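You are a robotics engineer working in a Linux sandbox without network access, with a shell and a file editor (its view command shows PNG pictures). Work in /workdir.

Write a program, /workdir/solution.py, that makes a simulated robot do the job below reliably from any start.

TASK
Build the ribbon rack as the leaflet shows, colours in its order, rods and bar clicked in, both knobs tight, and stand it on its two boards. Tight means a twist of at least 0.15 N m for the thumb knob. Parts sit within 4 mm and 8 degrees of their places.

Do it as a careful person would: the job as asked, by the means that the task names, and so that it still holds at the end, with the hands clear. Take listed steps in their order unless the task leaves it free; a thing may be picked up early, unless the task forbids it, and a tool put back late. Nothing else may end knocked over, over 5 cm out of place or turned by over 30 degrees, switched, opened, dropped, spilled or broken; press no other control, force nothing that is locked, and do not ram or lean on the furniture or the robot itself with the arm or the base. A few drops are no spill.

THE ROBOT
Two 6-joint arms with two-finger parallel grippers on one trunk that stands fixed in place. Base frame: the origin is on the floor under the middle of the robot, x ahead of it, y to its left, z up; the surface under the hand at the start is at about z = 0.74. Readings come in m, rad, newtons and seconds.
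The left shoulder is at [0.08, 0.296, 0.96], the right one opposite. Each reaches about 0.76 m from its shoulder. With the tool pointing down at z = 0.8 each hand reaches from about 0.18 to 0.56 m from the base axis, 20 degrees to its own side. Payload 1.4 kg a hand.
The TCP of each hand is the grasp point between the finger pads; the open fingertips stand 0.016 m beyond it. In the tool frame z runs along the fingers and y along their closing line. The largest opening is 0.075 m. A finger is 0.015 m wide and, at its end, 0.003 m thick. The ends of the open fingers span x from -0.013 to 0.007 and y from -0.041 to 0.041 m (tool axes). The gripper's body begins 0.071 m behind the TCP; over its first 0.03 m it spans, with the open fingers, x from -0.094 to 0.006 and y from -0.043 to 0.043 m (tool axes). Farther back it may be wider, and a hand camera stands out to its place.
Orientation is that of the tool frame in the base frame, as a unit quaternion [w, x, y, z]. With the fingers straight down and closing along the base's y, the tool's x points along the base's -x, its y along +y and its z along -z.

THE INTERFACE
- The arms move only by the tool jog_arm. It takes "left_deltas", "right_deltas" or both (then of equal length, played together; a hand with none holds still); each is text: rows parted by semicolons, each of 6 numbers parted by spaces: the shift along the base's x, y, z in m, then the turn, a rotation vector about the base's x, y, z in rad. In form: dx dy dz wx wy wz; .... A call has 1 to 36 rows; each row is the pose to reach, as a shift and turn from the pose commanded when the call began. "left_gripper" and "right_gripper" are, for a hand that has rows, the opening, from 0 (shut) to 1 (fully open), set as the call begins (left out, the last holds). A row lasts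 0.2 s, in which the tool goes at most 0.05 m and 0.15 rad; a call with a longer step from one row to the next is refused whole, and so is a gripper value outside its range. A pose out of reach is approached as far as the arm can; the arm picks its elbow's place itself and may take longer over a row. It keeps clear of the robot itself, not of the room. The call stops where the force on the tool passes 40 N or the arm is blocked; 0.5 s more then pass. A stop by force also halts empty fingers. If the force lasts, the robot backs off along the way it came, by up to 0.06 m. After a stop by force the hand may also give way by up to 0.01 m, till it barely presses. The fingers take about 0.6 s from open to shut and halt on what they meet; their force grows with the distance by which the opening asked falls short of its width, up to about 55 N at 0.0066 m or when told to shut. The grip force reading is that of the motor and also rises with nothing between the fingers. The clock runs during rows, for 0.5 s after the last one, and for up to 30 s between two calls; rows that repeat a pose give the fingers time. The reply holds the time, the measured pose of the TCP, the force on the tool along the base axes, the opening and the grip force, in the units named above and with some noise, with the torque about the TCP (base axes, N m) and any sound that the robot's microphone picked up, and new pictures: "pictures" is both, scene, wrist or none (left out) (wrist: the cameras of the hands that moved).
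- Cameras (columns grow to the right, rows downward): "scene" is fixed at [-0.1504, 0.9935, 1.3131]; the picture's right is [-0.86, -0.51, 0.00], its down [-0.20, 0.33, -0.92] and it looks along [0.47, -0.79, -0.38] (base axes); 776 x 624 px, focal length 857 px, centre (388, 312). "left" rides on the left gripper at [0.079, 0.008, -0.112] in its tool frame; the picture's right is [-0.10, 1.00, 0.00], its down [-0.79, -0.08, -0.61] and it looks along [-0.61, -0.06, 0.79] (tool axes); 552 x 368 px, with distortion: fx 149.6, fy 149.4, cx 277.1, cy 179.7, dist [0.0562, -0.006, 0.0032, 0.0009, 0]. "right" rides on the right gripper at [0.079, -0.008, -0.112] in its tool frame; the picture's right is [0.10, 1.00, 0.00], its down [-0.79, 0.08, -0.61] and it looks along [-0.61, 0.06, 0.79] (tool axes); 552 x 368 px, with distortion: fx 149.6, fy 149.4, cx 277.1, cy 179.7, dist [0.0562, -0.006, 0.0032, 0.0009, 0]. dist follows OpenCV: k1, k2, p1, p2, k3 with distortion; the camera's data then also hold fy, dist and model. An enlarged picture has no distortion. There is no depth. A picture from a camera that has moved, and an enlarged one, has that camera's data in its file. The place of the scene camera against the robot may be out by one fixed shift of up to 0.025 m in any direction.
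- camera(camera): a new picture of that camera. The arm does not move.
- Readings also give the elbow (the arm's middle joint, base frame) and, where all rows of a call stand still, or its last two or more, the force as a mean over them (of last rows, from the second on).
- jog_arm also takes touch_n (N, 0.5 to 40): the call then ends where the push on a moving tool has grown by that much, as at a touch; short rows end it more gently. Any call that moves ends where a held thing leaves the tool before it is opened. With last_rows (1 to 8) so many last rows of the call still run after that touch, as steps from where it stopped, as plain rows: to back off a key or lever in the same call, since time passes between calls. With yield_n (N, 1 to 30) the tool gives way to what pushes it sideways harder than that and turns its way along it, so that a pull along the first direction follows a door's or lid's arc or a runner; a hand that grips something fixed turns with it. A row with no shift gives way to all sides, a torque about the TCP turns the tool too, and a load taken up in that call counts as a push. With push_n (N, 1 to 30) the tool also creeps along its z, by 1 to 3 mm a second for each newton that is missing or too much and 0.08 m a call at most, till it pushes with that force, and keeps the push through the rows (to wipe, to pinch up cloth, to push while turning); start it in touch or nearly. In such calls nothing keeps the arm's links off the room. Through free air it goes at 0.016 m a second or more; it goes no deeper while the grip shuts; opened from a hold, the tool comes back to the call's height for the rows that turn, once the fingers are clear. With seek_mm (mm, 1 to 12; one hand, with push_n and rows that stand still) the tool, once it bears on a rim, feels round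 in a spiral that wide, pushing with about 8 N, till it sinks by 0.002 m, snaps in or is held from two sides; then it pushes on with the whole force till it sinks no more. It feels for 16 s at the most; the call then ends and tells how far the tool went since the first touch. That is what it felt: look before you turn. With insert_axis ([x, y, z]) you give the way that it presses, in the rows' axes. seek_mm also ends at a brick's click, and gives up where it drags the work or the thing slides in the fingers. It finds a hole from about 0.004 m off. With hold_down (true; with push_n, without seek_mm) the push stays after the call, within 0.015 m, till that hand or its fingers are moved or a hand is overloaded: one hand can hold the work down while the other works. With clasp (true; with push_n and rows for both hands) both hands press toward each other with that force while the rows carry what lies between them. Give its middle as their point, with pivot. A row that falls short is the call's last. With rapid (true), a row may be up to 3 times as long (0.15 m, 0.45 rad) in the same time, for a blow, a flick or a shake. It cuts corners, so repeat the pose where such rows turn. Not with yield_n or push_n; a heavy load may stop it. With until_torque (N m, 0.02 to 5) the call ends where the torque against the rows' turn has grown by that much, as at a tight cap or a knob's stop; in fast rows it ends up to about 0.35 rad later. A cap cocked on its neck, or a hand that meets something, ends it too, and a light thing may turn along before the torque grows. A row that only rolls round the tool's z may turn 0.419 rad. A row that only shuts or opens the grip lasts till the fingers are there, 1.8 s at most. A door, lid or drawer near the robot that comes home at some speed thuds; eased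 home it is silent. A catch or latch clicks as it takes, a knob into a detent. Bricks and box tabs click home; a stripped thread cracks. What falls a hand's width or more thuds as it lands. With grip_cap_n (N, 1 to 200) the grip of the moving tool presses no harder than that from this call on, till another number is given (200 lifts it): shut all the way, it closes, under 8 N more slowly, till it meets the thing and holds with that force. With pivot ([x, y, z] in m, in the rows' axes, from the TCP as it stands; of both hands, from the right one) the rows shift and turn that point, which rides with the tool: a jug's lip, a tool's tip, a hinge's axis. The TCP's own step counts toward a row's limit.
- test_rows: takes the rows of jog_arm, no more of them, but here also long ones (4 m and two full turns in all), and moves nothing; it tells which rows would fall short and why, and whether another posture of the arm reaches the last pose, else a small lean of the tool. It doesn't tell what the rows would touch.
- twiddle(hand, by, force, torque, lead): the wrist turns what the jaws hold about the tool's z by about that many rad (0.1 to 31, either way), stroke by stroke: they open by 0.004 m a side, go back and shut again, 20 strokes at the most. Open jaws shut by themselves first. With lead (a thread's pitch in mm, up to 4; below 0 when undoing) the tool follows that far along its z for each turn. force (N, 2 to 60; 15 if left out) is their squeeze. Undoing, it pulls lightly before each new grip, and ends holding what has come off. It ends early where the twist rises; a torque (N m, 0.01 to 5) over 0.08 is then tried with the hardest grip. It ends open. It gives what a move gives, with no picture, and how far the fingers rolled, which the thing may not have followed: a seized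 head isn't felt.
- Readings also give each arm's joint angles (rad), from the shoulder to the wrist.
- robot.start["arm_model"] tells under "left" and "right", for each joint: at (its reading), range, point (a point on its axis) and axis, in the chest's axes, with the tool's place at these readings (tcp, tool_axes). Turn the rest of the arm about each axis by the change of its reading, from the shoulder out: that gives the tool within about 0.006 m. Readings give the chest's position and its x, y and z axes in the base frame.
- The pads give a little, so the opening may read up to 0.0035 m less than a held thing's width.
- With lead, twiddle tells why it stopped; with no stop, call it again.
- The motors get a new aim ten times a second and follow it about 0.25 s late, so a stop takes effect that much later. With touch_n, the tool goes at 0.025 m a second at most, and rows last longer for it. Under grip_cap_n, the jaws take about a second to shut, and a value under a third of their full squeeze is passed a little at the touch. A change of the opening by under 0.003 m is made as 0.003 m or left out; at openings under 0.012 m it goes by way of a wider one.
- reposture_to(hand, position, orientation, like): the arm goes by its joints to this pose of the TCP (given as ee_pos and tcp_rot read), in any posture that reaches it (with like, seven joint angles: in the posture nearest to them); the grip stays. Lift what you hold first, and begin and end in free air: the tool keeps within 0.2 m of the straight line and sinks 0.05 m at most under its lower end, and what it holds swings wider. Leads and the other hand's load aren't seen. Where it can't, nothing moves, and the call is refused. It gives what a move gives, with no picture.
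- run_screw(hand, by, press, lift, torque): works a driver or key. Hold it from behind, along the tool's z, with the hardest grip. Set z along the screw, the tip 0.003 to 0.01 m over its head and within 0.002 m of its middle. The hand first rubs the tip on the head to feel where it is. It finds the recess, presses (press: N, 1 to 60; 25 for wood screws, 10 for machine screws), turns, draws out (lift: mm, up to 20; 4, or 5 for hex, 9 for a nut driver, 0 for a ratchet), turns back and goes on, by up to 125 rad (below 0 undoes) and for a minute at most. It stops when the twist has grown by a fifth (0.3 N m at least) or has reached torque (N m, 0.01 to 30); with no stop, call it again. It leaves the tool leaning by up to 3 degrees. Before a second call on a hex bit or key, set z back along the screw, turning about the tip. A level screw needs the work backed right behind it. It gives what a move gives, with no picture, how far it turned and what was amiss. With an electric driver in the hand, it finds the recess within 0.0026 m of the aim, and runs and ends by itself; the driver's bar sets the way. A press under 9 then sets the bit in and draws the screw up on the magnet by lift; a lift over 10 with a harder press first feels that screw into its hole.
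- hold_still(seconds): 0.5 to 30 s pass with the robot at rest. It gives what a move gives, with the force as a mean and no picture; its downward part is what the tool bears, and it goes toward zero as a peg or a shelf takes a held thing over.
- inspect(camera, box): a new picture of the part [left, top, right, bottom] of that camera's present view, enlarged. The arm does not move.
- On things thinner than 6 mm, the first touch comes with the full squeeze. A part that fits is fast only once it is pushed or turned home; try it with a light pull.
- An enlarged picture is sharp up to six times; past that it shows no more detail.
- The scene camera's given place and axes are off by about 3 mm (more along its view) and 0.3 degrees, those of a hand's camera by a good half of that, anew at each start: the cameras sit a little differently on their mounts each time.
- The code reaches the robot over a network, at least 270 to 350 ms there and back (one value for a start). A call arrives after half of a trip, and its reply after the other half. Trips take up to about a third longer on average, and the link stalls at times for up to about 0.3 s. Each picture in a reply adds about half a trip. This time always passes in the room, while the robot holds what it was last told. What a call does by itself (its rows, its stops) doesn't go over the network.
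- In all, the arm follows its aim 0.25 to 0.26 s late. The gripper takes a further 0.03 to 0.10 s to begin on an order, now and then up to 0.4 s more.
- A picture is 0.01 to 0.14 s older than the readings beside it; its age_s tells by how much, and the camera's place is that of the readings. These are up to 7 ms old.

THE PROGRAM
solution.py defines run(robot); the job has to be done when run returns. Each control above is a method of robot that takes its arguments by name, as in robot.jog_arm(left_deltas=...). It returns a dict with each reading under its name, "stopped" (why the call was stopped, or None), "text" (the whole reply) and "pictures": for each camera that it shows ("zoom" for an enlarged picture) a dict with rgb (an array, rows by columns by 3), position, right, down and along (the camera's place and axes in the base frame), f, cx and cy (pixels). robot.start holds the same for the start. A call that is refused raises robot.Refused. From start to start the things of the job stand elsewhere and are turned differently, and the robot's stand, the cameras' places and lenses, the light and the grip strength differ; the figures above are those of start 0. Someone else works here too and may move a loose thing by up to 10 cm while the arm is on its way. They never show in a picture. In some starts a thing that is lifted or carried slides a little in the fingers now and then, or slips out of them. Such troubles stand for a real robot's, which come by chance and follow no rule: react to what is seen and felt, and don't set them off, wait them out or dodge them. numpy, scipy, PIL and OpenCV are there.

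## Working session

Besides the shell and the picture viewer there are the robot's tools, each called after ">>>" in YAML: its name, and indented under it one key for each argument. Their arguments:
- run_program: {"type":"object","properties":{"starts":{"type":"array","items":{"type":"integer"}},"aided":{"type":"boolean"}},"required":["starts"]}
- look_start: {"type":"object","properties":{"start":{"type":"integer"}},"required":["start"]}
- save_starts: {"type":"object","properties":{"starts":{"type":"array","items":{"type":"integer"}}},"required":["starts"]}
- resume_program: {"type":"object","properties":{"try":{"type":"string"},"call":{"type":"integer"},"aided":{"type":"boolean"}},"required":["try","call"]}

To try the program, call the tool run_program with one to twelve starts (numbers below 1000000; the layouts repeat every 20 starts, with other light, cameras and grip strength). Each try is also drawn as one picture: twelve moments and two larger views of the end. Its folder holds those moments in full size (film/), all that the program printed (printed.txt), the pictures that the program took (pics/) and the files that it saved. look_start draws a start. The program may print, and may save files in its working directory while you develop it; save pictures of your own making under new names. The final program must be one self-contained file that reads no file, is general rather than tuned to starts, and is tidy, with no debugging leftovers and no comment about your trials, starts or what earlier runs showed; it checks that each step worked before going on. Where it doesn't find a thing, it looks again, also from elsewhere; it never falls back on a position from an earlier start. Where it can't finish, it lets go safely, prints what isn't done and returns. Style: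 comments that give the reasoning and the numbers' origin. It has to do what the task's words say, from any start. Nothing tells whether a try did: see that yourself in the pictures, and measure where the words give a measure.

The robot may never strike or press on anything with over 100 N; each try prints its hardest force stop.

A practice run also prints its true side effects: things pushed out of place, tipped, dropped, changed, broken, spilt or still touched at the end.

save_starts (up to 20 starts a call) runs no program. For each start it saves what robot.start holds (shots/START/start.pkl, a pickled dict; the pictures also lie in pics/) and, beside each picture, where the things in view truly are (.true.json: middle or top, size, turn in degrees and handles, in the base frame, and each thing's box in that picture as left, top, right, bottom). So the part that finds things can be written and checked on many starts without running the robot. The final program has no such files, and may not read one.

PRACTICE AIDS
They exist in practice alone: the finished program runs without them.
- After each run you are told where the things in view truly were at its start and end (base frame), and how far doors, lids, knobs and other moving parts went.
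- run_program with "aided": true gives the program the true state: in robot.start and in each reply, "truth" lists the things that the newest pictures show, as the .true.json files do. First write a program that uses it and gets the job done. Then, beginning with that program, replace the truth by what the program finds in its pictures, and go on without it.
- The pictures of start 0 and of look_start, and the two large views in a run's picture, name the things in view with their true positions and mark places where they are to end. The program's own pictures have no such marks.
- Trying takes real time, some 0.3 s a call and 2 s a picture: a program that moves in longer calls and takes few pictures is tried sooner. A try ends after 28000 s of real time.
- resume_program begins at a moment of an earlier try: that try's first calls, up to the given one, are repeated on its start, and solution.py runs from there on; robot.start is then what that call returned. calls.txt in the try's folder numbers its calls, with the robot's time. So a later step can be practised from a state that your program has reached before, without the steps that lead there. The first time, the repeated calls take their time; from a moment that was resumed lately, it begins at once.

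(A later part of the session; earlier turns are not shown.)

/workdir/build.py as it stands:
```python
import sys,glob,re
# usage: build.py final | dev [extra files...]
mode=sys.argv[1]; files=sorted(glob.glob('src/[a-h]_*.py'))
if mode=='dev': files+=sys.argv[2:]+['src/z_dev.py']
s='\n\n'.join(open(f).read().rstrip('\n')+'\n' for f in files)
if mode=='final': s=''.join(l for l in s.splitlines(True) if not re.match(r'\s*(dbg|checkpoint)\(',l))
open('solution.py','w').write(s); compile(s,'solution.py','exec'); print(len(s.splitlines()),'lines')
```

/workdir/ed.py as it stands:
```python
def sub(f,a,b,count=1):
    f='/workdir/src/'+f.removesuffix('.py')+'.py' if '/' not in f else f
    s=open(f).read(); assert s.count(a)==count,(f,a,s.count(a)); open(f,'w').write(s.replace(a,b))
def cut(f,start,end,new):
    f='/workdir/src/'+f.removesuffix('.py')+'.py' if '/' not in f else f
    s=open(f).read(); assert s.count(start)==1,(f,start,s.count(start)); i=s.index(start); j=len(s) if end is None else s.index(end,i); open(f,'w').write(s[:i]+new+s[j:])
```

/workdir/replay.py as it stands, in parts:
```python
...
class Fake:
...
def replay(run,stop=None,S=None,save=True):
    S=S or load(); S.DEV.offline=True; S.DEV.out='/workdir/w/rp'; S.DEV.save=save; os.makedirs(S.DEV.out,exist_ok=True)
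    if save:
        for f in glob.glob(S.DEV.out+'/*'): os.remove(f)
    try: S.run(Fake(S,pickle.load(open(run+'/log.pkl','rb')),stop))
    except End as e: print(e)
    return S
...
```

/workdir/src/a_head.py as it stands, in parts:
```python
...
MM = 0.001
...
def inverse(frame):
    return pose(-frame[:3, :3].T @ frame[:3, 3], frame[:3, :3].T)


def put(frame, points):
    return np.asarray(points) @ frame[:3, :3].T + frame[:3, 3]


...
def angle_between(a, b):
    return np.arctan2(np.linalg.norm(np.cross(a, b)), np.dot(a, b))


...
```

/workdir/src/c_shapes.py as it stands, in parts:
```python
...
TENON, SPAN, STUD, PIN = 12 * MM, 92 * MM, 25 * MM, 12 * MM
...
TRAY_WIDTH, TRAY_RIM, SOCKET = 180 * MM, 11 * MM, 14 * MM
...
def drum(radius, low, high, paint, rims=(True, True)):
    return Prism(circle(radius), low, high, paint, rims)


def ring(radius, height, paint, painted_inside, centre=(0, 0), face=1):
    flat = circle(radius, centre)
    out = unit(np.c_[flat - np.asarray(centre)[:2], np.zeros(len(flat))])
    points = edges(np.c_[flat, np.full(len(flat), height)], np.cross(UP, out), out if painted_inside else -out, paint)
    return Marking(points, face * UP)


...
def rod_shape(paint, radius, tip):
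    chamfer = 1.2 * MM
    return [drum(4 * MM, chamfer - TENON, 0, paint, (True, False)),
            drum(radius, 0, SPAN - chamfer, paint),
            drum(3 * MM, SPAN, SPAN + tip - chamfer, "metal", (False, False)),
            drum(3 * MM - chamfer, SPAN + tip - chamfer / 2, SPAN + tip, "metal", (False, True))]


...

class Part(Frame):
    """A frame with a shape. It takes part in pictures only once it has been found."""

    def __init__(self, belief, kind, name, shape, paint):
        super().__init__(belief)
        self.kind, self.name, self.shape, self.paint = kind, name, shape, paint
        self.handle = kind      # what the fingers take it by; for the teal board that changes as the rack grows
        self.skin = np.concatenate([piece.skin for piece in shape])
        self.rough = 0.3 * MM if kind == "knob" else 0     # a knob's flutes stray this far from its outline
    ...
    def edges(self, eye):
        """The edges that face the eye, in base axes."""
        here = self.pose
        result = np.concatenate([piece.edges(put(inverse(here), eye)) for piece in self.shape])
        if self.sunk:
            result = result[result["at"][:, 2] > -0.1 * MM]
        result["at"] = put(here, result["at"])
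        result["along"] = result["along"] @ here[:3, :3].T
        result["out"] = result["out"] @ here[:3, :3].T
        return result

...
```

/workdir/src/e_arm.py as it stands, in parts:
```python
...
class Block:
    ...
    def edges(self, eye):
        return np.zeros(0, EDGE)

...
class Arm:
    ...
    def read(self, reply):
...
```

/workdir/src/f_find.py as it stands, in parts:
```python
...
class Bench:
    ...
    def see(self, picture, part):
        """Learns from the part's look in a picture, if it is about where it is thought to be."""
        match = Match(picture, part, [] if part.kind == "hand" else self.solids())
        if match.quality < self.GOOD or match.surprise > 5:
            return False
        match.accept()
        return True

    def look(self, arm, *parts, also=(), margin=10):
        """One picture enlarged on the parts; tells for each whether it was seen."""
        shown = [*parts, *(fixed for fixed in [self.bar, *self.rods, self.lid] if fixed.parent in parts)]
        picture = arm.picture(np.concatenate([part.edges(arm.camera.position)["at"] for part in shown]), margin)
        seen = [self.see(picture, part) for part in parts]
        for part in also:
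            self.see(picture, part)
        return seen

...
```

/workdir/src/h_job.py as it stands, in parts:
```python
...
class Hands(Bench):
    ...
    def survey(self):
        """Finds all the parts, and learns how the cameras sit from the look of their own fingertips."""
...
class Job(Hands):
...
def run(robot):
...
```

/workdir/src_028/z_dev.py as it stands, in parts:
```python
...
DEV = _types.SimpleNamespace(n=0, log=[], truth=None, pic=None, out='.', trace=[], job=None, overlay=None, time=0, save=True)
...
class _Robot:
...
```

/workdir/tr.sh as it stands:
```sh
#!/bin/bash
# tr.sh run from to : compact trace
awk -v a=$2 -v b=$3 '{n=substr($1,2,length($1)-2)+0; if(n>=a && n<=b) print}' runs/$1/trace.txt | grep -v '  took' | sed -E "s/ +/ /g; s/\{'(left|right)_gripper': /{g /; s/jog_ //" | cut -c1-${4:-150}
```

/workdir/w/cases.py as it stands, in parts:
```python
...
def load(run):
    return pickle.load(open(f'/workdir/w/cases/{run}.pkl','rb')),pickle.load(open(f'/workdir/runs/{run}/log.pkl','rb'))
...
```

```bash
cd /workdir; ./tr.sh 033_start46 462 502 190; echo; ./tr.sh 033_start53 400 416 170; echo;  ./tr.sh 033_start54 515 530 170
```

```text
[462] ~ r 4r [-0.3 -2.6 0. ] 5.8° -> [372.4 1.7 880.8] F [ 0. 1. 27.] T [-0.17 0.1 0.37] w 23.7 t1141 
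[462] twist [-0.17 0.1 0.37] [ 0.3 0.7 27.4]
[463] ~ r 4r [-0.6 -2.7 0.1] 5.8° -> [372.9 1.9 880.7] F [-2. 1. 28.] T [-0.21 -0.12 0.17] w 23.7 t1143 
[463] twist [-0.21 -0.12 0.17] [-1.6 1. 28.4]
[464] ~ r 4r [-0.9 -2.7 0.1] 5.7° -> [373.6 2.3 880.4] F [-1. 0. 29.] T [-0.22 -0.03 0.32] w 24.1 t1145 
[464] twist [-0.22 -0.03 0.32] [-0.9 0. 29.2]
[465] ~ r 4r [-1.2 -2.8 0.1] 5.7° -> [374.5 3.1 880.7] F [-1. 2. 28.] T [-0.25 0.02 0.2 ] w 24.1 t1146 
[465] twist [-0.25 0.02 0.2 ] [-0.8 1.8 27.7]
[466] ~ r 4r [-1.5 -2.8 0.1] 5.7° -> [374.9 3.1 880.6] F [-1. 1. 27.] T [-0.22 -0.04 0.21] w 24.1 t1148 
[466] twist [-0.22 -0.04 0.21] [-1. 1.1 27.3]
[467] ~ r 4r [-1.8 -2.8 0.1] 5.7° -> [375.4 3.4 880.8] F [ 0. 2. 27.] T [-0.39 0.06 0.28] w 24.1 t1150 
[467] twist [-0.39 0.06 0.28] [ 0.1 2.2 27. ]
[468] ~ r 4r [-2.1 -2.8 0.2] 5.7° -> [377.2 3.6 880.8] F [ 0. 2. 28.] T [-0.43 0.19 0.4 ] w 24.1 t1151 
[468] twist [-0.43 0.19 0.4 ] [ 0.3 2.5 27.8]
[469] ~ r 25r [11.5 38.1 76.1] 12.8° -> [378.7 5.4 887.1] F [ 1. -1. 3.] T [-0.18 0.07 0.04] w 24.1 t1157 
[470] ~ r 1r [0. 0. 0.] 0.0° {g 0.6} -> [378.5 5.3 885.5] F [ 1. -0. 0.] w 45.1 t1158 
[471] ~ r 5r [ 1.5 1.3 29.7] 1.1° -> [378.9 4.4 904.9] F [ 0. -1. -1.] w 45.1 t1160 
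[472] match teal board q 0.21 n 210 s 3.5 mm [7.6 1.5 1.2] deg [-0. -0.2 -1.3] f 296
[473] match teal board q 0.25 n 197 s 2.6 mm [ 9.6 1. -0.8] deg [-0.1 -0.1 -1.5] f 283
[474] match teal board q 0.29 n 172 s 1.6 mm [8.6 8.9 0.3] deg [-0.2 0.3 -9.3] f 257
[474] MISHAP the teal board is not where it was
[474] find teal board
[475] ~ r 24r [ -91.2 -455.4 62.8] 20.5° {g 1.0} -> [ 285.2 -450.1 971. ] F [0. 1. 0.] w 75.1 t1168 
[476] ~ l 22r [ -9.3 -54.4 83.2] 91.5° {g 1.0} -> [307.6 215.3 991.2] F [-0. -0. -1.] w 75.1 t1173 
[478] match teal board q 0.42 n 311 s 1.6 mm [ 6.4 -0.4 0.8] deg [-0.1 0.5 1.5] f 353
[478] match teal board q 0.83 n 359 s 1.1 mm [-0.1 2.3 0.4] deg [-0.1 0.3 1.5] f 353
[479] ~ l 16r [-24.8 228.2 -20.8] 3.4° {g 1.0} -> [283.9 445.7 972.4] F [-0. 0. -1.] w 75.1 t1179 
[480] ~ r 36r [ 97.2 461.4 -56.7] 145.8° {g 0.6} -> [384. 10.2 915.2] F [-0. 0. 0.] w 45.1 t1187 
[481] ~ r 4r [ 0.4 -0.4 0.6] 0.3° {g 0.6} -> [384.2 9.8 915.8] F [-1. 0. -0.] w 45.1 t1189 
[482] match teal board q 0.89 n 278 s 1.0 mm [ 0.7 -0.6 -0.9] deg [-0. -0.2 0.2] f 383
[483] match knob q 0.99 n 147 s 1.1 mm [0.2 0.1 0.5] deg [-0.1 0. 0. ] f 857
[484] ~ r 14r [ 0.9 0.7 -24.5] 0.3° -> [384.6 10.6 889. ] F [ 0. 0. -0.] w 45.1 t1194 
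[485] ~ r 14r [0.5 0.2 1.8] 0.2° -> [385.3 11. 891.4] F [-0. 0. 0.] w 45.1 t1197 
[486] ~ r 1r [0. 0. 0.] 0.0° {g 0.0} -> [385.3 11.1 892.7] F [ 1. -0. 1.] T [0. 0.17 0.01] w 24.8 t1198 
[486] stroke 37 gap 1.1226719313597293
[487] ~ r 12r [-14.5 -6.4 -30.4] 5.4° -> [383.7 12.1 890.9] F [1. 1. 9.] T [-0.26 0.23 -0.02] w 24.8 t1202 
[488] ~ r 36r [ 5.6 -14. -4.3] 165.3° {'until_torque': 0.12} -> [386.4 12.5 893.2] F [-1. 1. 1.] w 24.8 t1203 stopped in row 2 (right hand): the torque grew by the amount asked; the commande
[489] ~ r 30r [-48.5 -25.4 -88.9] 16.6° -> [381.4 12.9 881.3] F [-0. -0. 26.] w 24.8 t1210 
[490] ~ r 4r [ 1. 2.9 -1.5] 4.9° -> [383.1 13.4 882.6] F [ 2. 0. 28.] T [-0.18 0.26 0.19] w 24.8 t1211 
[490] twist [-0.18 0.26 0.19] [ 1.7 0.3 28.3]
[491] ~ r 4r [ 2.7 2.6 -0.2] 5.7° -> [382.7 13.3 881.5] F [ 1. -0. 28.] T [-0.09 0.17 0.23] w 24.8 t1213 
[491] twist [-0.09 0.17 0.23] [ 1.1 -0.3 27.6]
[492] ~ r 4r [ 2.8 2.4 -0.2] 5.7° -> [383. 13. 881.2] F [ 0. 0. 27.] T [-0.08 0.17 0.12] w 24.4 t1214 
[492] twist [-0.08 0.17 0.12] [ 0.1 0. 27.4]
[493] ~ r 4r [ 2.9 2.2 -0.2] 5.7° -> [383.3 13. 881.4] F [ 0. 0. 26.] T [-0.02 0.14 0.15] w 24.1 t1216 
[493] twist [-0.02 0.14 0.15] [ 0. 0. 26.2]
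[494] ~ r 4r [ 2.9 2. -0.2] 5.7° -> [383.6 12.7 880.7] F [ 0. -1. 27.] T [-0.02 0.14 0.29] w 24.1 t1218 
[494] twist [-0.02 0.14 0.29] [ 0.2 -1. 27.2]
[495] ~ r 4r [ 2.9 1.7 -0.2] 5.7° -> [384.1 13.2 881. ] F [-0. -1. 27.] T [0.05 0.07 0.31] w 24.1 t1219 
[495] twist [0.05 0.07 0.31] [-0.4 -1.1 26.7]
[496] ~ r 25r [30.8 12.3 79.4] 11.9° -> [386.5 13.3 887.5] F [-0. -1. 3.] T [ 0.03 -0.18 0.03] w 24.1 t1225 
[497] ~ r 1r [0. 0. 0.] 0.0° {g 0.6} -> [383. 12.6 883.5] F [-1. -1. 1.] w 44.8 t1226 
[498] ~ r 5r [-0.9 -1.1 27.5] 0.7° -> [379.4 9.8 901.4] F [-0. -1. 0.] w 44.8 t1228 
[499] match teal board q 0.91 n 243 s 3.2 mm [ 3.6 6.1 -0. ] deg [ 0. 0. -3.5] f 357
[500] match knob q 0.98 n 144 s 1.6 mm [-0.3 -0.3 -0. ] deg [ 0. -0.1 -0. ] f 840
[500] tight, gap 1.042306708876976
[500] ===== screwing_a_knob_onto_the_middle_rod t 1228 cpu 48
[500] choose teal board 6.87 left [335. 30. 867.] yaw -42 pitch 10
[501] ~ r 27r [ -94.9 -461.8 64.8] 114.7° {g 1.0} -> [ 284.6 -450.4 970.2] F [ 0. -0. -0.] w 74.7 t1236 
[502] ~ l 34r [ 56.4 -424.9 -60.8] 42.0° {g 0.987} -> [341.2 20.7 912.4] F [ 0. -0. 0.] w 75.1 t1244 

[400] ~ r 14r [-0.2 0.7 0.2] 0.1° {'touch_n': 4} -> [311.6 -8.3 896.8] F [-0. 1. -1.] w 57.2 t977 
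[401] ~ r 13r [-0.5 -0.8 -8.8] 0.1° -> [311.1 -9.3 887.1] F [ 0. -0. -1.] w 57.2 t980 
[401] feel closing board [0. 0.] [0.59 0.68] [-0.58 -0.81 -0.98]
[402] ~ r 16r [ -0.2 -0. -14. ] 0.0° -> [311.2 -9.5 875.8] F [-1. -1. -2.] w 57.2 t984 
[402] feel closing board [0. 0.] [0.59 0.68] [-0.38 -1. 1.71]
[403] ~ r 13r [ 0.5 0.7 -8. ] 0.0° -> [311.8 -8.9 868.1] F [-0. -0. -1.] w 57.2 t988 
[403] lid at [ 0.26 0.28 106. ]
[404] ~ r 4r [ 0.3 -0.4 2. ] 0.3° -> [311.2 -9.6 868.4] F [-0. 0. -2.] w 57.2 t990 
[405] ~ r 1r [0. 0. 0.] 0.0° {g 0.933} -> [312. -9. 868.6] F [-1. 0. 0.] w 70.2 t991 
[406] ~ r 7r [ 0.5 -0.2 45.5] 0.0° -> [312.3 -9.4 914. ] F [ 0. -1. -0.] w 70.2 t993 
[407] match teal board q 0.79 n 326 s 1.1 mm [-0. -1.1 -0.2] deg [ 0.1 -0. -0.1] f 311
[408] match closing board q 0.83 n 299 s 0.4 mm [-0.1 -0.1 0.1] deg [-0.1 0.1 -0. ] f 325
[408] ===== screwing_a_knob_onto_the_far_rod t 993 cpu 42
[408] choose knob none 0
[408] choose knob none 0
[408] choose knob none 0
[408] choose knob none 0
[408] MISHAP there is no room for the hand at the knob
[408] find knob
[409] ~ l 22r [-14.2 -50.3 81.5] 91.4° {g 1.0} -> [302.5 219.5 991.4] F [-1. -1. -0.] w 74.9 t1001 
[411] ~ r 12r [ 69.4 -38.5 77.3] 2.9° {g 1.0} -> [380.8 -48.7 995.4] F [-0. -0. -0.] w 74.9 t1005 
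[413] match knob q 0.99 n 100 s 1.1 mm [-3.7 3.7 3.3] deg [-0.1 -0. 0. ] f 932
[413] choose knob 6.78 right [ 525. -360. 763.] yaw -60 pitch 12
[414] ~ r 33r [ 143.6 -312.2 -196.1] 60.1° {g 0.552} -> [ 525.4 -358.1 795.7] F [-0. 0. -0.] w 41.0 t1015 
[415] match knob q 1.00 n 152 s 1.4 mm [ 3.3 -2. -0.7] deg [ 0.1 0. -0. ] f 902
[416] ~ r 14r [ 3.3 -3.1 -1.5] 0.3° -> [ 528.9 -361. 796. ] F [-1. 0. -0.] w 41.0 t1019 

[515] ~ r 5r [-0.5 1.4 26.7] 0.6° -> [370.2 -13. 897.9] F [2. 2. 0.] w 44.9 t1244 
[516] match teal board q 0.79 n 323 s 4.4 mm [-0.3 5.7 0.8] deg [ 0. 0.8 -4.5] f 291
[517] match knob q 1.00 n 148 s 4.7 mm [-1.1 0.4 -1.5] deg [-0. -0.3 -0. ] f 857
[517] tight, gap 0.15802915825496694
[517] ===== screwing_a_knob_onto_the_middle_rod t 1244 cpu 49
[517] choose knob 5.81 right [ 513. -330. 764.] yaw -60 pitch 0
[518] ~ r 34r [ 138.3 -321.5 -109.8] 71.9° {g 0.552} -> [ 510.1 -335.5 790.5] F [-1. 0. -1.] w 41.8 t1255 
[519] match knob q 0.00 n 146 s 0.0 mm [0. 0. 0.] deg [0. 0. 0.] f 903
[520] match knob q 0.00 n 146 s 0.0 mm [0. 0. 0.] deg [0. 0. 0.] f 903
[521] match knob q 0.78 n 102 s 5.3 mm [49.7 14.9 3.3] deg [ 0.3 0.9 -0. ] f 750
[521] MISHAP the knob is not where it was
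[521] find knob
[522] ~ l 22r [-19. -54. 82.] 91.4° {g 1.0} -> [307.1 210.6 993.7] F [-0. 0. -1.] w 75.0 t1262 
[524] match knob q 1.00 n 72 s 0.8 mm [-4. 4.6 2.1] deg [-0.2 -0. -0. ] f 922
[524] choose knob 5.62 right [ 561. -318. 761.] yaw 75 pitch 24
[525] ~ r 36r [49.6 9.7 -0.5] 136.1° {g 0.552} -> [ 559.5 -325.4 791.3] F [-3. -0. 1.] w 41.8 t1272 
[526] ~ r 3r [-0.3 0.5 -0.8] 0.2° {g 0.552} -> [ 559.8 -325.2 790.7] F [ 1. -0. -1.] w 41.8 t1274 
[527] match knob q 0.99 n 157 s 2.3 mm [ 6.4 -6.8 1.5] deg [-0.1 -0.1 -0. ] f 902
[528] ~ r 14r [ 5.9 -6.8 1.4] 0.3° -> [ 565.3 -331.3 793.8] F [-1. -1. 0.] w 41.8 t1278 
[529] ~ r 14r [ 0.1 -0.3 -1.2] 0.1° -> [ 563.9 -330.7 788.4] F [-1. -0. -0.] w 41.8 t1282 
[530] ~ r 14r [ 0.9 -0.7 2. ] 0.3° -> [ 565.7 -331.3 793.9] F [ 0. 0. -0.] w 41.8 t1285 
```

```bash
cd /workdir/w; python barseq.py 41 51 54 18
```

```text
02418 .64 .65 |  .44,.52X[y0.4] h .88(-1 0 -1) .78(-1 1 -1)
03341 .67 .77 |  .47,.59X[y-1.0]
03351 .74 .70 |  .49,.68[y-0.2] h .45,.82(-0 -1 0) .82(-1 -2 0) .87(0 -2 -0) .95(0 -1 -0)
03354 .70 .65 |  .50,.53X[y-0.2] h .93(1 0 -0) .81(1 1 -1) .89(1 0 -1)
```

View /workdir/w/m.png

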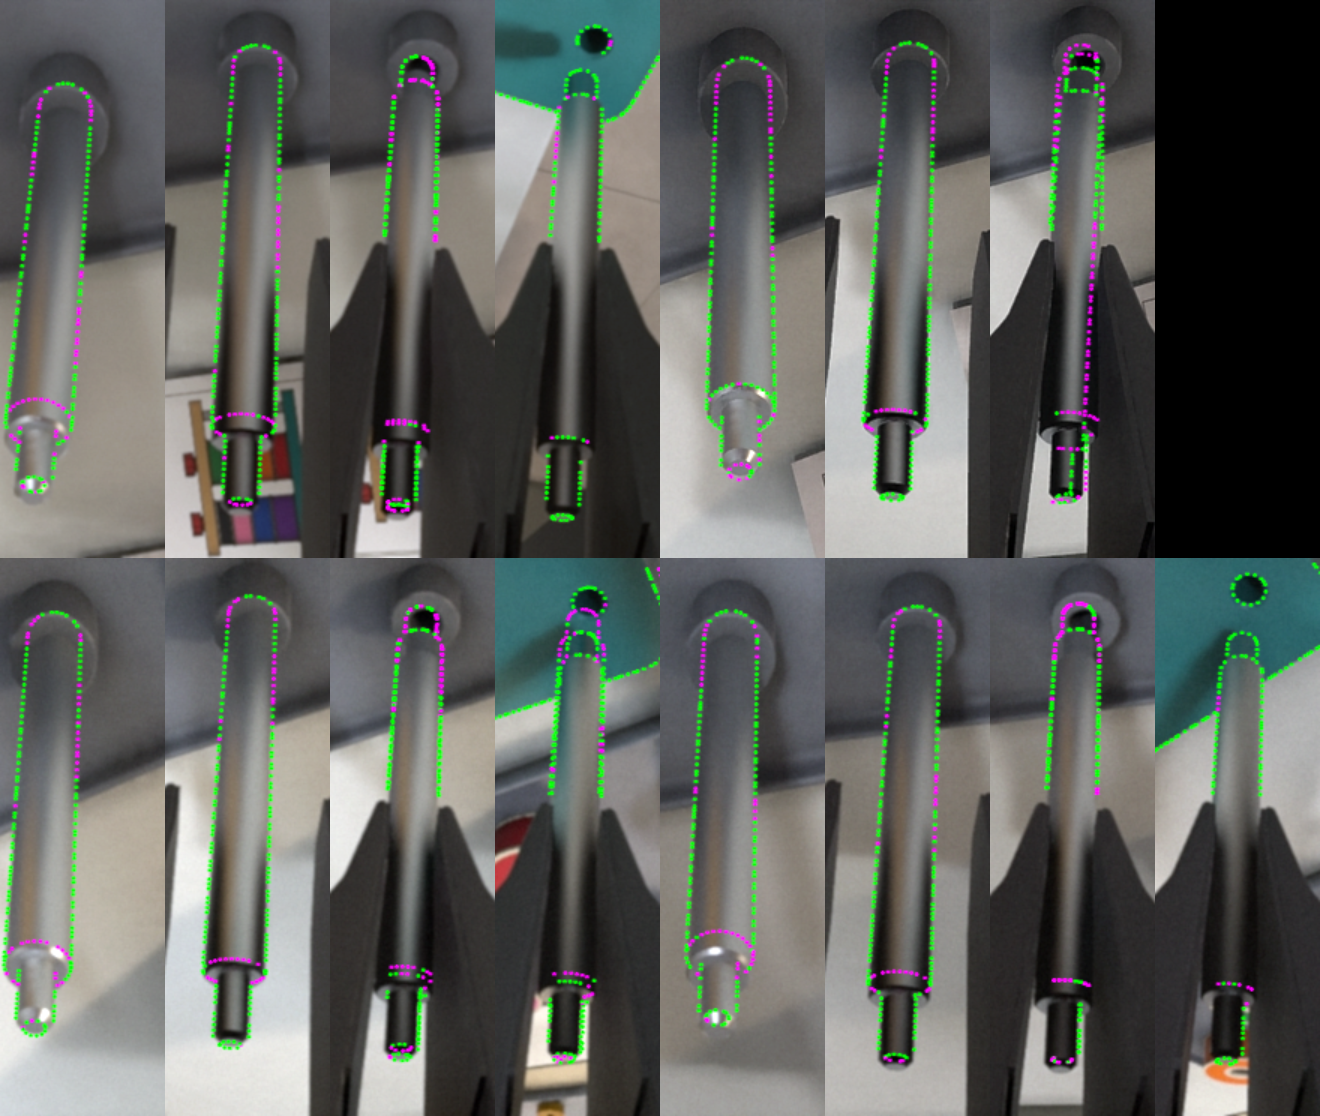

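```bash
cd /workdir; cp -r src src_033; cat > w/e2.py <<'EOF'
import sys; sys.path.insert(0,'/workdir')
from ed import *
sub('c_shapes','''            drum(radius, 0, SPAN - chamfer, paint),
''','''            drum(radius, 0, SPAN - chamfer, paint),
            ring(radius - chamfer, SPAN, "metal", True),
''')
sub('c_shapes','''result = result[result["at"][:, 2] > -0.1 * MM]''','''result = result[result["at"][:, 2] > (0.1 if self.paint == "metal" else -0.1) * MM]''')
EOF
python w/e2.py; python build.py dev; cd w; python barseq.py
```

```text
2074 lines
02418 .60,.58X .58,.57X |  .41,.43X[y5.3] h .86(-1 0 -1) .74(-1 1 -1)
0243 .74 .83 |  .88[y0.1] h .81(0 -1 -2) .86(-0 -1 -1) .77(-0 -2 -1)
0245 .63 .84 |  .85[y0.2] h .91(-1 4 -1) .96(-1 4 -1) .87(-0 4 -1)
0247 .62 .74 |  .84[y0.2] h .86(0 3 1) .93(-0 3 -1)
02615 .78 .72 |  .91[y0.2]
02617 .79 .84 |  .92[y0.2]
02619 .65 .77 |  .81[y0.2]
02726 .71 .65 |  .82[y0.6]
02735 .71 .76 |  .83[y-0.0]
02737 .72 .80 |  .85[y0.2]
02830 .68 .83 |  .90[y0.1]
02832 .69 .75 |  .83[y0.1]
02836 .68 .92 |  .79[y0.3]
03341 .67 .75 |  .81[y0.2]
03346 .71 .78 |  .84[y0.1] h .91(0 2 -1)
03348 .72 .87 |  .96[y0.1] h .86(0 1 -0) .00(0 1 -0)
03350 .75 .85 |  .91[y0.1] h .86(-0 1 -0) .92(0 1 -1)
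03351 .72 .82 |  .82[y0.2] h .70(0 -1 -1) .75(0 -1 -1) .82(1 -1 -1) .91(1 -1 -1)
03352 .67 .89 |  .83[y0.1] h .88(2 2 -1) .89(1 1 -1)
03353 .71 .67 |  .79[y0.2] h .92(-0 0 0) .86(-0 1 0) .88(0 -0 -0)
03354 .63 .78 |  .87[y0.3] h .90(2 2 -1) .81(2 3 -2) .85(2 2 -2)
03356 .71 .85 |  .86[y0.2] h .90(1 2 -1) .96(1 2 -1)
03359 .62 .81 |  .87[y0.2] h .81(1 2 -1) .87(0 1 -1) .91(1 2 -1)
```

```bash
cd /workdir/w; python barseq.py 18 48 59 19; cat reg.py dump.py cases.py | head -80; ls cases | wc -l; cd ..; for r in runs/033_*; do echo $r $(awk '/=====.*laying/{exit} {print}' $r/trace.txt | grep "match guide bar" | sed -E 's/.* q ([0-9.]+) n.*/\1/' | tr '\n' ' '); done
```

```text
02418 .60,.58X .58,.57X |  .41,.43X[y5.3] h .86(-1 0 -1) .74(-1 1 -1)
02619 .65 .77 |  .81[y0.2]
03348 .72 .87 |  .96[y0.1] h .86(0 1 -0) .00(0 1 -0)
03359 .62 .81 |  .87[y0.2] h .81(1 2 -1) .87(0 1 -1) .91(1 2 -1)
from cases import *
import collections,multiprocessing as mp
pat=sys.argv[1] if len(sys.argv)>1 else ''
def one(r):
    C,log=load(r); out=[]
    for c in C:
        if pat in c['name'] and c['count']>=10:
            m,_=match(c,log); d=m.twist-c['twist']
            out.append((r,c['n'],c['name'],c['held'],c['q'],m.quality,np.linalg.norm(d[:3])*1e3,np.degrees(np.linalg.norm(d[3:5])),c['count'],c['surprise'],getattr(m,'surprise',0)))
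    return out
with mp.Pool(2) as p: A=sum(p.map(one,runs()),[])
pickle.dump(A,open('reg.pkl','wb'))
D=collections.defaultdict(list)
for a in A: D[a[2],a[3]].append(a[4:6]+a[9:11])
for k,v in sorted(D.items()):
    v=np.array(v); print('%-14s %d %4d'%(*k,len(v)),'old',np.percentile(v[:,0],[2,10,50]),'new',np.percentile(v[:,1],[2,10,50]),'fails',(v[:,0]<.6).sum(),(v[:,1]<.6).sum(),'surprise>2',((v[:,2]>2)&(v[:,0]>=.6)).sum(),((v[:,3]>2)&(v[:,1]>=.6)).sum())
for a in A:
    if a[8]>40 and max(a[4:6])>=.6 and (a[6]>.6 or a[5]<.6): print('%s %d %s %d q %.2f>%.2f d %.1fmm %.1fdeg n %d s %.1f>%.1f'%a)
# replays a run with its own solution.py and stores every match as a light case
import sys,pickle,os,importlib.util,numpy as np,cv2
sys.path.insert(0,'/workdir'); import replay
run=sys.argv[1]
spec=importlib.util.spec_from_file_location('solution',f'/workdir/runs/{run}/solution.py'); S=importlib.util.module_from_spec(spec); spec.loader.exec_module(S)
cases=[]; job=[None]
bi=S.Bench.__init__
def binit(s,r): bi(s,r); job[0]=s
S.Bench.__init__=binit
mi=S.Match.__init__
def init(s,picture,part,others,search=None):
    b=job[0]; allp=b.parts+[p for a in b.arms for p in a.fingers+[a.body,a.tips]]+[b.plate]
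    st=[(p.pose.copy(),allp.index(p.parent) if p.parent in allp else -1 if p.parent is None else -2,p.sunk,p in others) for p in allp]
    mi(s,picture,part,others,search)
    arm=b.left if picture.camera is b.left.camera else b.right
    cases.append(dict(n=S.DEV.pic,side=arm.side,gains=arm.gains,cam=picture.camera.pose.copy(),state=st,part=allp.index(part),name=part.name,held=part.parent is arm,spread=s.spread,search=search,q=s.quality,count=s.count,twist=s.twist,surprise=getattr(s,'surprise',0)))
S.Match.__init__=init
import glob
log=pickle.load(open(f'/workdir/runs/{run}/log.pkl','rb')); S.DEV.save=False
for ck in sorted(glob.glob(f'/workdir/runs/{run}/ck*.pkl')):
    fake=replay.Fake(S,log); j,label=S.restore(ck,S._Robot(fake)); job[0]=j; fake.i=S.DEV.n; S.DEV.log.clear()
    for name,step in j.steps():
        if name.replace(' ','_')==label:
            try: j.persist(name,step)
            except (replay.End,Exception) as e: print(run,label,str(e)[:60])
os.makedirs('/workdir/w/cases',exist_ok=True); pickle.dump(cases,open(f'/workdir/w/cases/{run}.pkl','wb')); print(run,len(cases))
import sys,pickle,glob,os,numpy as np
sys.path.insert(0,'/workdir'); sys.path.insert(0,'/workdir/w')
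from mock import *
B=Job(R(0)); ALL=B.parts+[p for a in B.arms for p in a.fingers+[a.body,a.tips]]+[B.plate]
S.DEV.save=False
def runs(): return sorted(os.path.basename(f)[:-4] for f in glob.glob('/workdir/w/cases/*.pkl'))
def load(run):
    return pickle.load(open(f'/workdir/w/cases/{run}.pkl','rb')),pickle.load(open(f'/workdir/runs/{run}/log.pkl','rb'))
class Cam:
    def __init__(s,p): s.pose=p; s.position=p[:3,3]
    def sway(s,p): return 0
def setup(c,log):
    for p,(P,par,sunk,_) in zip(ALL,c['state']):
        p.parent=ALL[par] if par>=0 else None; p.sunk=sunk
        p.local=inverse(c['state'][par][0])@P if par>=0 else P
    data=list(S._unpack(log[c['n']][2])['pictures'].values())[0]
    return Picture(data,Cam(c['cam']),c['gains']),ALL[c['part']],[p for p,s in zip(ALL,c['state']) if s[3]]
def match(c,log):
    pic,part,others=setup(c,log)
    B.belief.cov=c['spread']-np.diag(Match.FLOOR**2); Match.sway=lambda s:np.eye(6); S.DEV.overlay=None; S.DEV.trace.clear()
    return Match(pic,part,others,c['search']),pic
13
runs/033_start41 0.89
runs/033_start46 0.22 0.99
runs/033_start48 0.01 0.90
runs/033_start50 0.95
runs/033_start51 0.26 0.88
runs/033_start52 0.89
runs/033_start53 0.93
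runs/033_start54 0.81
runs/033_start56 0.94
runs/033_start59 0.40 0.93
```

View /workdir/w/m.png

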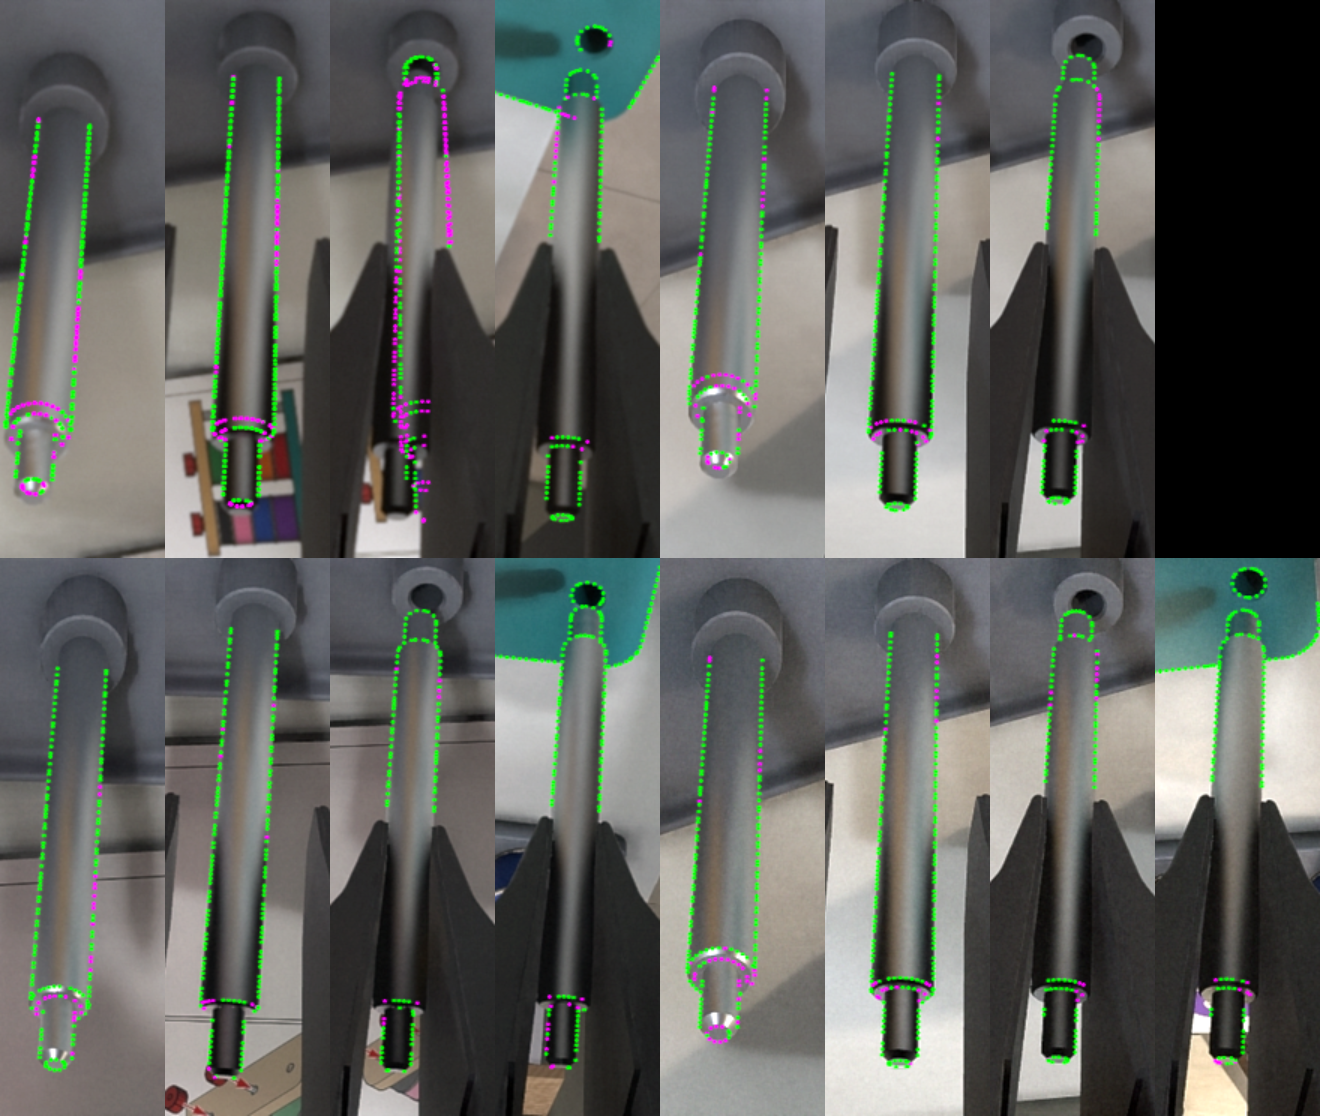

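```bash
cd /workdir; cat > w/e2.py <<'EOF'
import sys; sys.path.insert(0,'/workdir')
from ed import *
sub('f_find','''        seen = [self.see(picture, part) for part in parts]
        for part in also:''','''        if self.bar in parts and self.bar.sunk:
            # Bare metal shows only faintly, so the wooden rods beside it first narrow down where it can be.
            for rod in self.rods:
                self.see(picture, rod)
        seen = [self.see(picture, part) for part in parts]
        for part in also:''')
EOF
python w/e2.py; python build.py dev; cd w; python barseq.py; grep -n "match\|took" ../runs/024_start18/trace.txt | grep -i " rod\|bar" | head -20
```

```text
2078 lines
02418 .65,.59X .61,.75 |  .81[y0.2] h .88(-1 1 -1) .73(-1 1 -1)
0243 .71 .73 |  .84[y0.0] h .87(0 -1 -1) .88(-0 -1 -1) .99(-0 -2 -1)
0245 .60 .78 |  .86[y0.2] h .94(-1 4 -1) .90(-1 4 -1) .93(-0 4 -1)
0247 .70 .85 |  .78[y0.2] h .92(-0 5 -0) .84(-1 4 -1)
02615 .77 .70 |  .77[y0.1]
02617 .81 .79 |  .91[y0.2]
02619 .69 .79 |  .82[y0.1]
02726 .67 .72 |  .86[y-0.1]
02735 .72 .88 |  .78[y0.1]
02737 .68 .80 |  .85[y0.2]
02830 .75 .74 |  .91[y0.1]
02832 .62 .79 |  .79[y0.1]
02836 .69 .83 |  .80[y0.3]
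03341 .57,.53X .76 |  .83[y0.2]
03346 .72 .68 |  .87[y0.1] h .89(0 2 -1)
03348 .69 .92 |  .93[y-0.1] h .87(0 -0 0) .95(0 0 0)
03350 .64 .83 |  .90[y0.1] h .87(-0 1 0) .86(-0 -0 -0)
03351 .63 .83 |  .83[y0.2] h .77(-0 -2 0) .79(-1 -2 0) .86(-0 -2 -0) .86(-0 -2 0)
03352 .68 .79 |  .86[y0.1] h .85(2 2 -1) .89(1 1 -1)
03353 .67 .83 |  .82[y0.1] h .91(-0 0 0) .87(-0 0 0) .88(0 -0 -0)
03354 .61 .78 |  .85[y-0.1] h .89(-1 -1 1) .80(0 -1 1) .81(-0 -3 0)
03356 .71 .81 |  .89[y0.2] h .89(0 0 0) .91(0 1 -0)
03359 .63 .70 |  .87[y0.2] h .84(1 2 -1) .86(0 1 -1) .91(1 2 -1)
32:[18]     match rod q 0.89 n 131 s 0.1 mm [-0.7 -0.8 -0. ] deg [0.1 0.  0. ] f 893
33:[18]       took rod [ 542.3 -238.4  758. ] yaw 89.1 tilt 0.1
34:[19]     match rod q 0.99 n 132 s 0.2 mm [ 1.6 -1.  -0.1] deg [ 0.1 -0.1  0. ] f 887
35:[19]       took rod [ 547.3 -293.5  758. ] yaw 79.6 tilt 0.2
36:[20]     match guide bar q 0.86 n 112 s 1.1 mm [-4.5 -1.1 -0. ] deg [-0.7  0.9 -0.1] f 903
37:[20]       took guide bar [ 533.1 -184.1  758. ] yaw 89.1 tilt 1.1
73:[45]     match guide bar q 0.66 n 176 s 3.2 mm [ 2.  -5.3 -1. ] deg [ 0.8 -0.2  0.4] f 677
74:[45]       took guide bar [ 527.6 -184.1  758. ] yaw 89.1 tilt 0.9
78:[49]     match guide bar q 0.67 n 184 s 1.9 mm [-0.2  1.7 -0.8] deg [ 0.3  0.4 -0.1] f 496
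79:[49]       took guide bar [ 527.9 -183.6  757.9] yaw 89.1 tilt 1.0
83:[53]     match guide bar q 0.51 n 104 s 1.5 mm [ 0.3 -0.5  1.3] deg [-0.3 -1.3  0. ] f 465
84:[54]     match guide bar q 0.53 n 111 s 1.5 mm [-5.6  0.7  5.1] deg [-0.5 -2.   0.1] f 422
87:[56]     match guide bar q 0.88 n 101 s 3.6 mm [-1.   4.8  0.9] deg [-0.1 -0.1 -0.1] f 465
88:[56]       took guide bar [250.3  -1.5 778.9] yaw -150.4 tilt 0.1
94:[60]     match guide bar q 0.79 n 56 s 3.4 mm [ 0.9 -1.4  1.2] deg [0.5 0.6 0.2] f 566
95:[60]       took guide bar [251.4  -5.  779. ] yaw -150.4 tilt 0.6
100:[63]     match guide bar q 0.78 n 51 s 2.3 mm [-0.3 -0.  -0.1] deg [-0.   0.1 -0. ] f 254
101:[63]       took guide bar [249.4  -7.2 770.1] yaw -151.0 tilt 0.2
104:[64]     match guide bar q 0.81 n 57 s 1.8 mm [ 0.3 -0.2  0.3] deg [0.1 0.3 0. ] f 566
105:[64]       took guide bar [249.2  -6.8 770.3] yaw -150.9 tilt 0.3
```

```bash
cd /workdir/w; cat > barsv.py <<'EOF'
import sys,glob,pickle,re,multiprocessing as mp
sys.path.insert(0,'/workdir'); import replay
def one(run):
    S=replay.load(); S.DEV.save=False
    L=pickle.load(open(run+'/log.pkl','rb')); job=S.Job(S._Robot(replay.Fake(S,L)))
    try: job.survey()
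    except replay.End as e: pass
    q=[re.search(r'q (\S+)',l)[1] for l in S.DEV.trace if 'match guide bar q' in l]
    old=[re.search(r'q (\S+)',l)[1] for l in open(run+'/trace.txt').read().split('===== laying')[0].split('\n') if 'match guide bar q' in l]
    a,b=job.rods; d=min(abs(S.np.r_[job.bar.position-2*x.position+y.position]).max() for x,y in((a,b),(b,a)))
    return '%s old %s new %s off %.1f tilt %.1f'%(run[-11:],old,q,d*1e3,S.np.degrees(S.angle_between(job.bar.axis,S.UP)))
runs=sorted(f.rsplit('/',1)[0] for f in glob.glob('/workdir/runs/0[23][34678]_*/ck*guide_bar*.pkl') if f.split("/")[-2]>"024")
with mp.Pool(2) as p:
    for s in p.map(one,runs): print(s)
EOF
time python barsv.py
```

```text
/024_start1 old ['0.52', '0.33', '0.70'] new [] off 0.0 tilt 0.0
024_start18 old ['0.86'] new ['0.80'] off 2.3 tilt 0.7
/024_start3 old ['0.96'] new [] off 0.0 tilt 0.0
/024_start5 old ['0.92'] new [] off 922.1 tilt 0.0
/024_start7 old ['0.20', '0.97'] new [] off 0.0 tilt 0.2
026_start15 old ['0.98'] new ['0.84'] off 1.5 tilt 0.6
026_start17 old ['0.90'] new [] off 758.0 tilt 0.0
026_start19 old ['0.25', '0.96'] new ['0.09', '0.83'] off 2.8 tilt 1.1
027_start26 old ['0.95'] new ['0.73'] off 1.5 tilt 0.5
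027_start35 old ['0.94'] new ['0.86'] off 1.8 tilt 0.8
027_start37 old ['0.46', '0.88'] new ['0.78'] off 2.6 tilt 1.0
028_start30 old ['0.87'] new ['0.74'] off 4.0 tilt 2.0
028_start32 old ['0.86'] new ['0.94'] off 3.1 tilt 0.5
028_start36 old ['0.20', '0.91'] new ['0.08', '0.77'] off 1.1 tilt 0.3
033_start41 old ['0.89'] new ['0.83'] off 1.6 tilt 0.8
033_start46 old ['0.22', '0.99'] new ['0.13', '0.83'] off 0.7 tilt 0.1
033_start48 old ['0.01', '0.90'] new ['0.01', '0.83'] off 2.4 tilt 1.2
033_start50 old ['0.95'] new ['0.75'] off 2.9 tilt 1.2
033_start51 old ['0.26', '0.88'] new ['0.36', '0.86'] off 10.7 tilt 0.1
033_start52 old ['0.89'] new ['0.75'] off 0.0 tilt 0.3
033_start53 old ['0.93'] new ['0.79'] off 3.3 tilt 1.2
033_start54 old ['0.81'] new ['0.89'] off 2.5 tilt 0.3
033_start56 old ['0.94'] new ['0.74'] off 0.8 tilt 0.2
033_start59 old ['0.40', '0.93'] new ['0.29', '0.80'] off 2.8 tilt 1.0
real	0m50.016s
user	1m36.961s
sys	0m1.773s
```

```bash
cd /workdir; cat > w/e2.py <<'EOF'
import sys; sys.path.insert(0,'/workdir')
from ed import *
cut('c_shapes','''        result = np.concatenate([piece.edges(put(inverse(here), eye)) for piece in self.shape])''','''        result["at"] = put''','''        pieces = self.shape[1:] + [SOCKET_SHAPE] if self.sunk else self.shape
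        result = np.concatenate([piece.edges(put(inverse(here), eye)) for piece in pieces])
''')
sub('c_shapes','''class Part(Frame):''','''SOCKET_SHAPE = drum(10 * MM, -SOCKET, 0, "metal", (False, True))


class Part(Frame):''')
EOF
python w/e2.py; python build.py dev; cd w; python barseq.py; python barsv.py | grep -v "new \[\]";  python barseq.py 18 41 51 54
```

```text
2080 lines
02418 .49,.51X .55,.63 |  .79[y0.3] h .70(-2 1 -2) .85(-2 1 -3)
0243 .64 .72 |  .84[y0.0] h .90(0 -1 -1) .88(-0 -1 -1) .99(-0 -2 -1)
0245 .70 .69 |  .84[y0.2] h .94(-1 4 -1) .91(-1 4 -1) .92(-0 4 -1)
0247 .63 .71 |  .78[y0.2] h .91(-0 4 -0) .83(-1 4 -1)
02615 .69 .64 |  .84[y0.2]
02617 .76 .64 |  .91[y0.2]
02619 .63 .67 |  .80[y0.2]
02726 .63 .70 |  .86[y-0.1]
02735 .64 .72 |  .82[y0.1]
02737 .68 .70 |  .83[y0.2]
02830 .59,.61 .65 |  .90[y0.1]
02832 .60,.56X .65 |  .79[y0.1]
02836 .64 .61 |  .79[y0.3]
03341 .59,.52X .69 |  .83[y0.2]
03346 .73 .69 |  .90[y-0.0] h .84(0 2 -1)
03348 .76 .70 |  .88[y0.0] h .86(0 0 -0) .95(0 1 -0)
03350 .65 .69 |  .87[y0.1] h .90(-0 1 0) .89(-0 -0 -0)
03351 .63 .64 |  .80[y0.1] h .78(-0 -2 0) .83(-1 -2 0) .87(-0 -3 0) .85(-0 -3 1)
03352 .70 .65 |  .85[y0.2] h .87(2 1 -1) .90(1 1 -1)
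03353 .62 .71 |  .82[y0.2] h .89(-0 1 -0) .90(-0 1 0) .88(0 -0 -0)
03354 .53,.52X .62 |  .90[y0.3] h .88(2 2 -2) .82(2 2 -2) .82(2 1 -2)
03356 .63 .62 |  .88[y0.2] h .86(0 1 -0) .89(0 1 -0)
03359 .61 .72 |  .88[y0.3] h .79(1 2 -1) .87(0 1 -1) .91(1 2 -1)
024_start18 old ['0.86'] new ['0.81'] off 0.6 tilt 0.4
026_start15 old ['0.98'] new ['0.36', '0.83'] off 0.2 tilt 0.2
026_start17 old ['0.90'] new ['0.38'] off 0.0 tilt 0.2
027_start26 old ['0.95'] new ['0.71'] off 0.3 tilt 0.3
027_start35 old ['0.94'] new ['0.81'] off 0.2 tilt 0.2
027_start37 old ['0.46', '0.88'] new ['0.53', '0.71'] off 0.3 tilt 0.4
028_start32 old ['0.86'] new ['0.74'] off 0.0 tilt 0.3
028_start36 old ['0.20', '0.91'] new ['0.17', '0.72'] off 0.3 tilt 0.3
033_start41 old ['0.89'] new ['0.69'] off 0.0 tilt 0.3
033_start46 old ['0.22', '0.99'] new ['0.93'] off 0.4 tilt 1.1
033_start48 old ['0.01', '0.90'] new ['0.02', '0.80'] off 0.3 tilt 0.1
033_start52 old ['0.89'] new ['0.64'] off 0.0 tilt 0.3
033_start53 old ['0.93'] new ['0.77', '0.48'] off 0.2 tilt 0.6
033_start54 old ['0.81'] new ['0.73'] off 0.0 tilt 0.2
02418 .49,.51X .55,.63 |  .79[y0.3] h .70(-2 1 -2) .85(-2 1 -3)
03341 .59,.52X .69 |  .83[y0.2]
03351 .63 .64 |  .80[y0.1] h .78(-0 -2 0) .83(-1 -2 0) .87(-0 -3 0) .85(-0 -3 1)
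03354 .53,.52X .62 |  .90[y0.3] h .88(2 2 -2) .82(2 2 -2) .82(2 1 -2)
```

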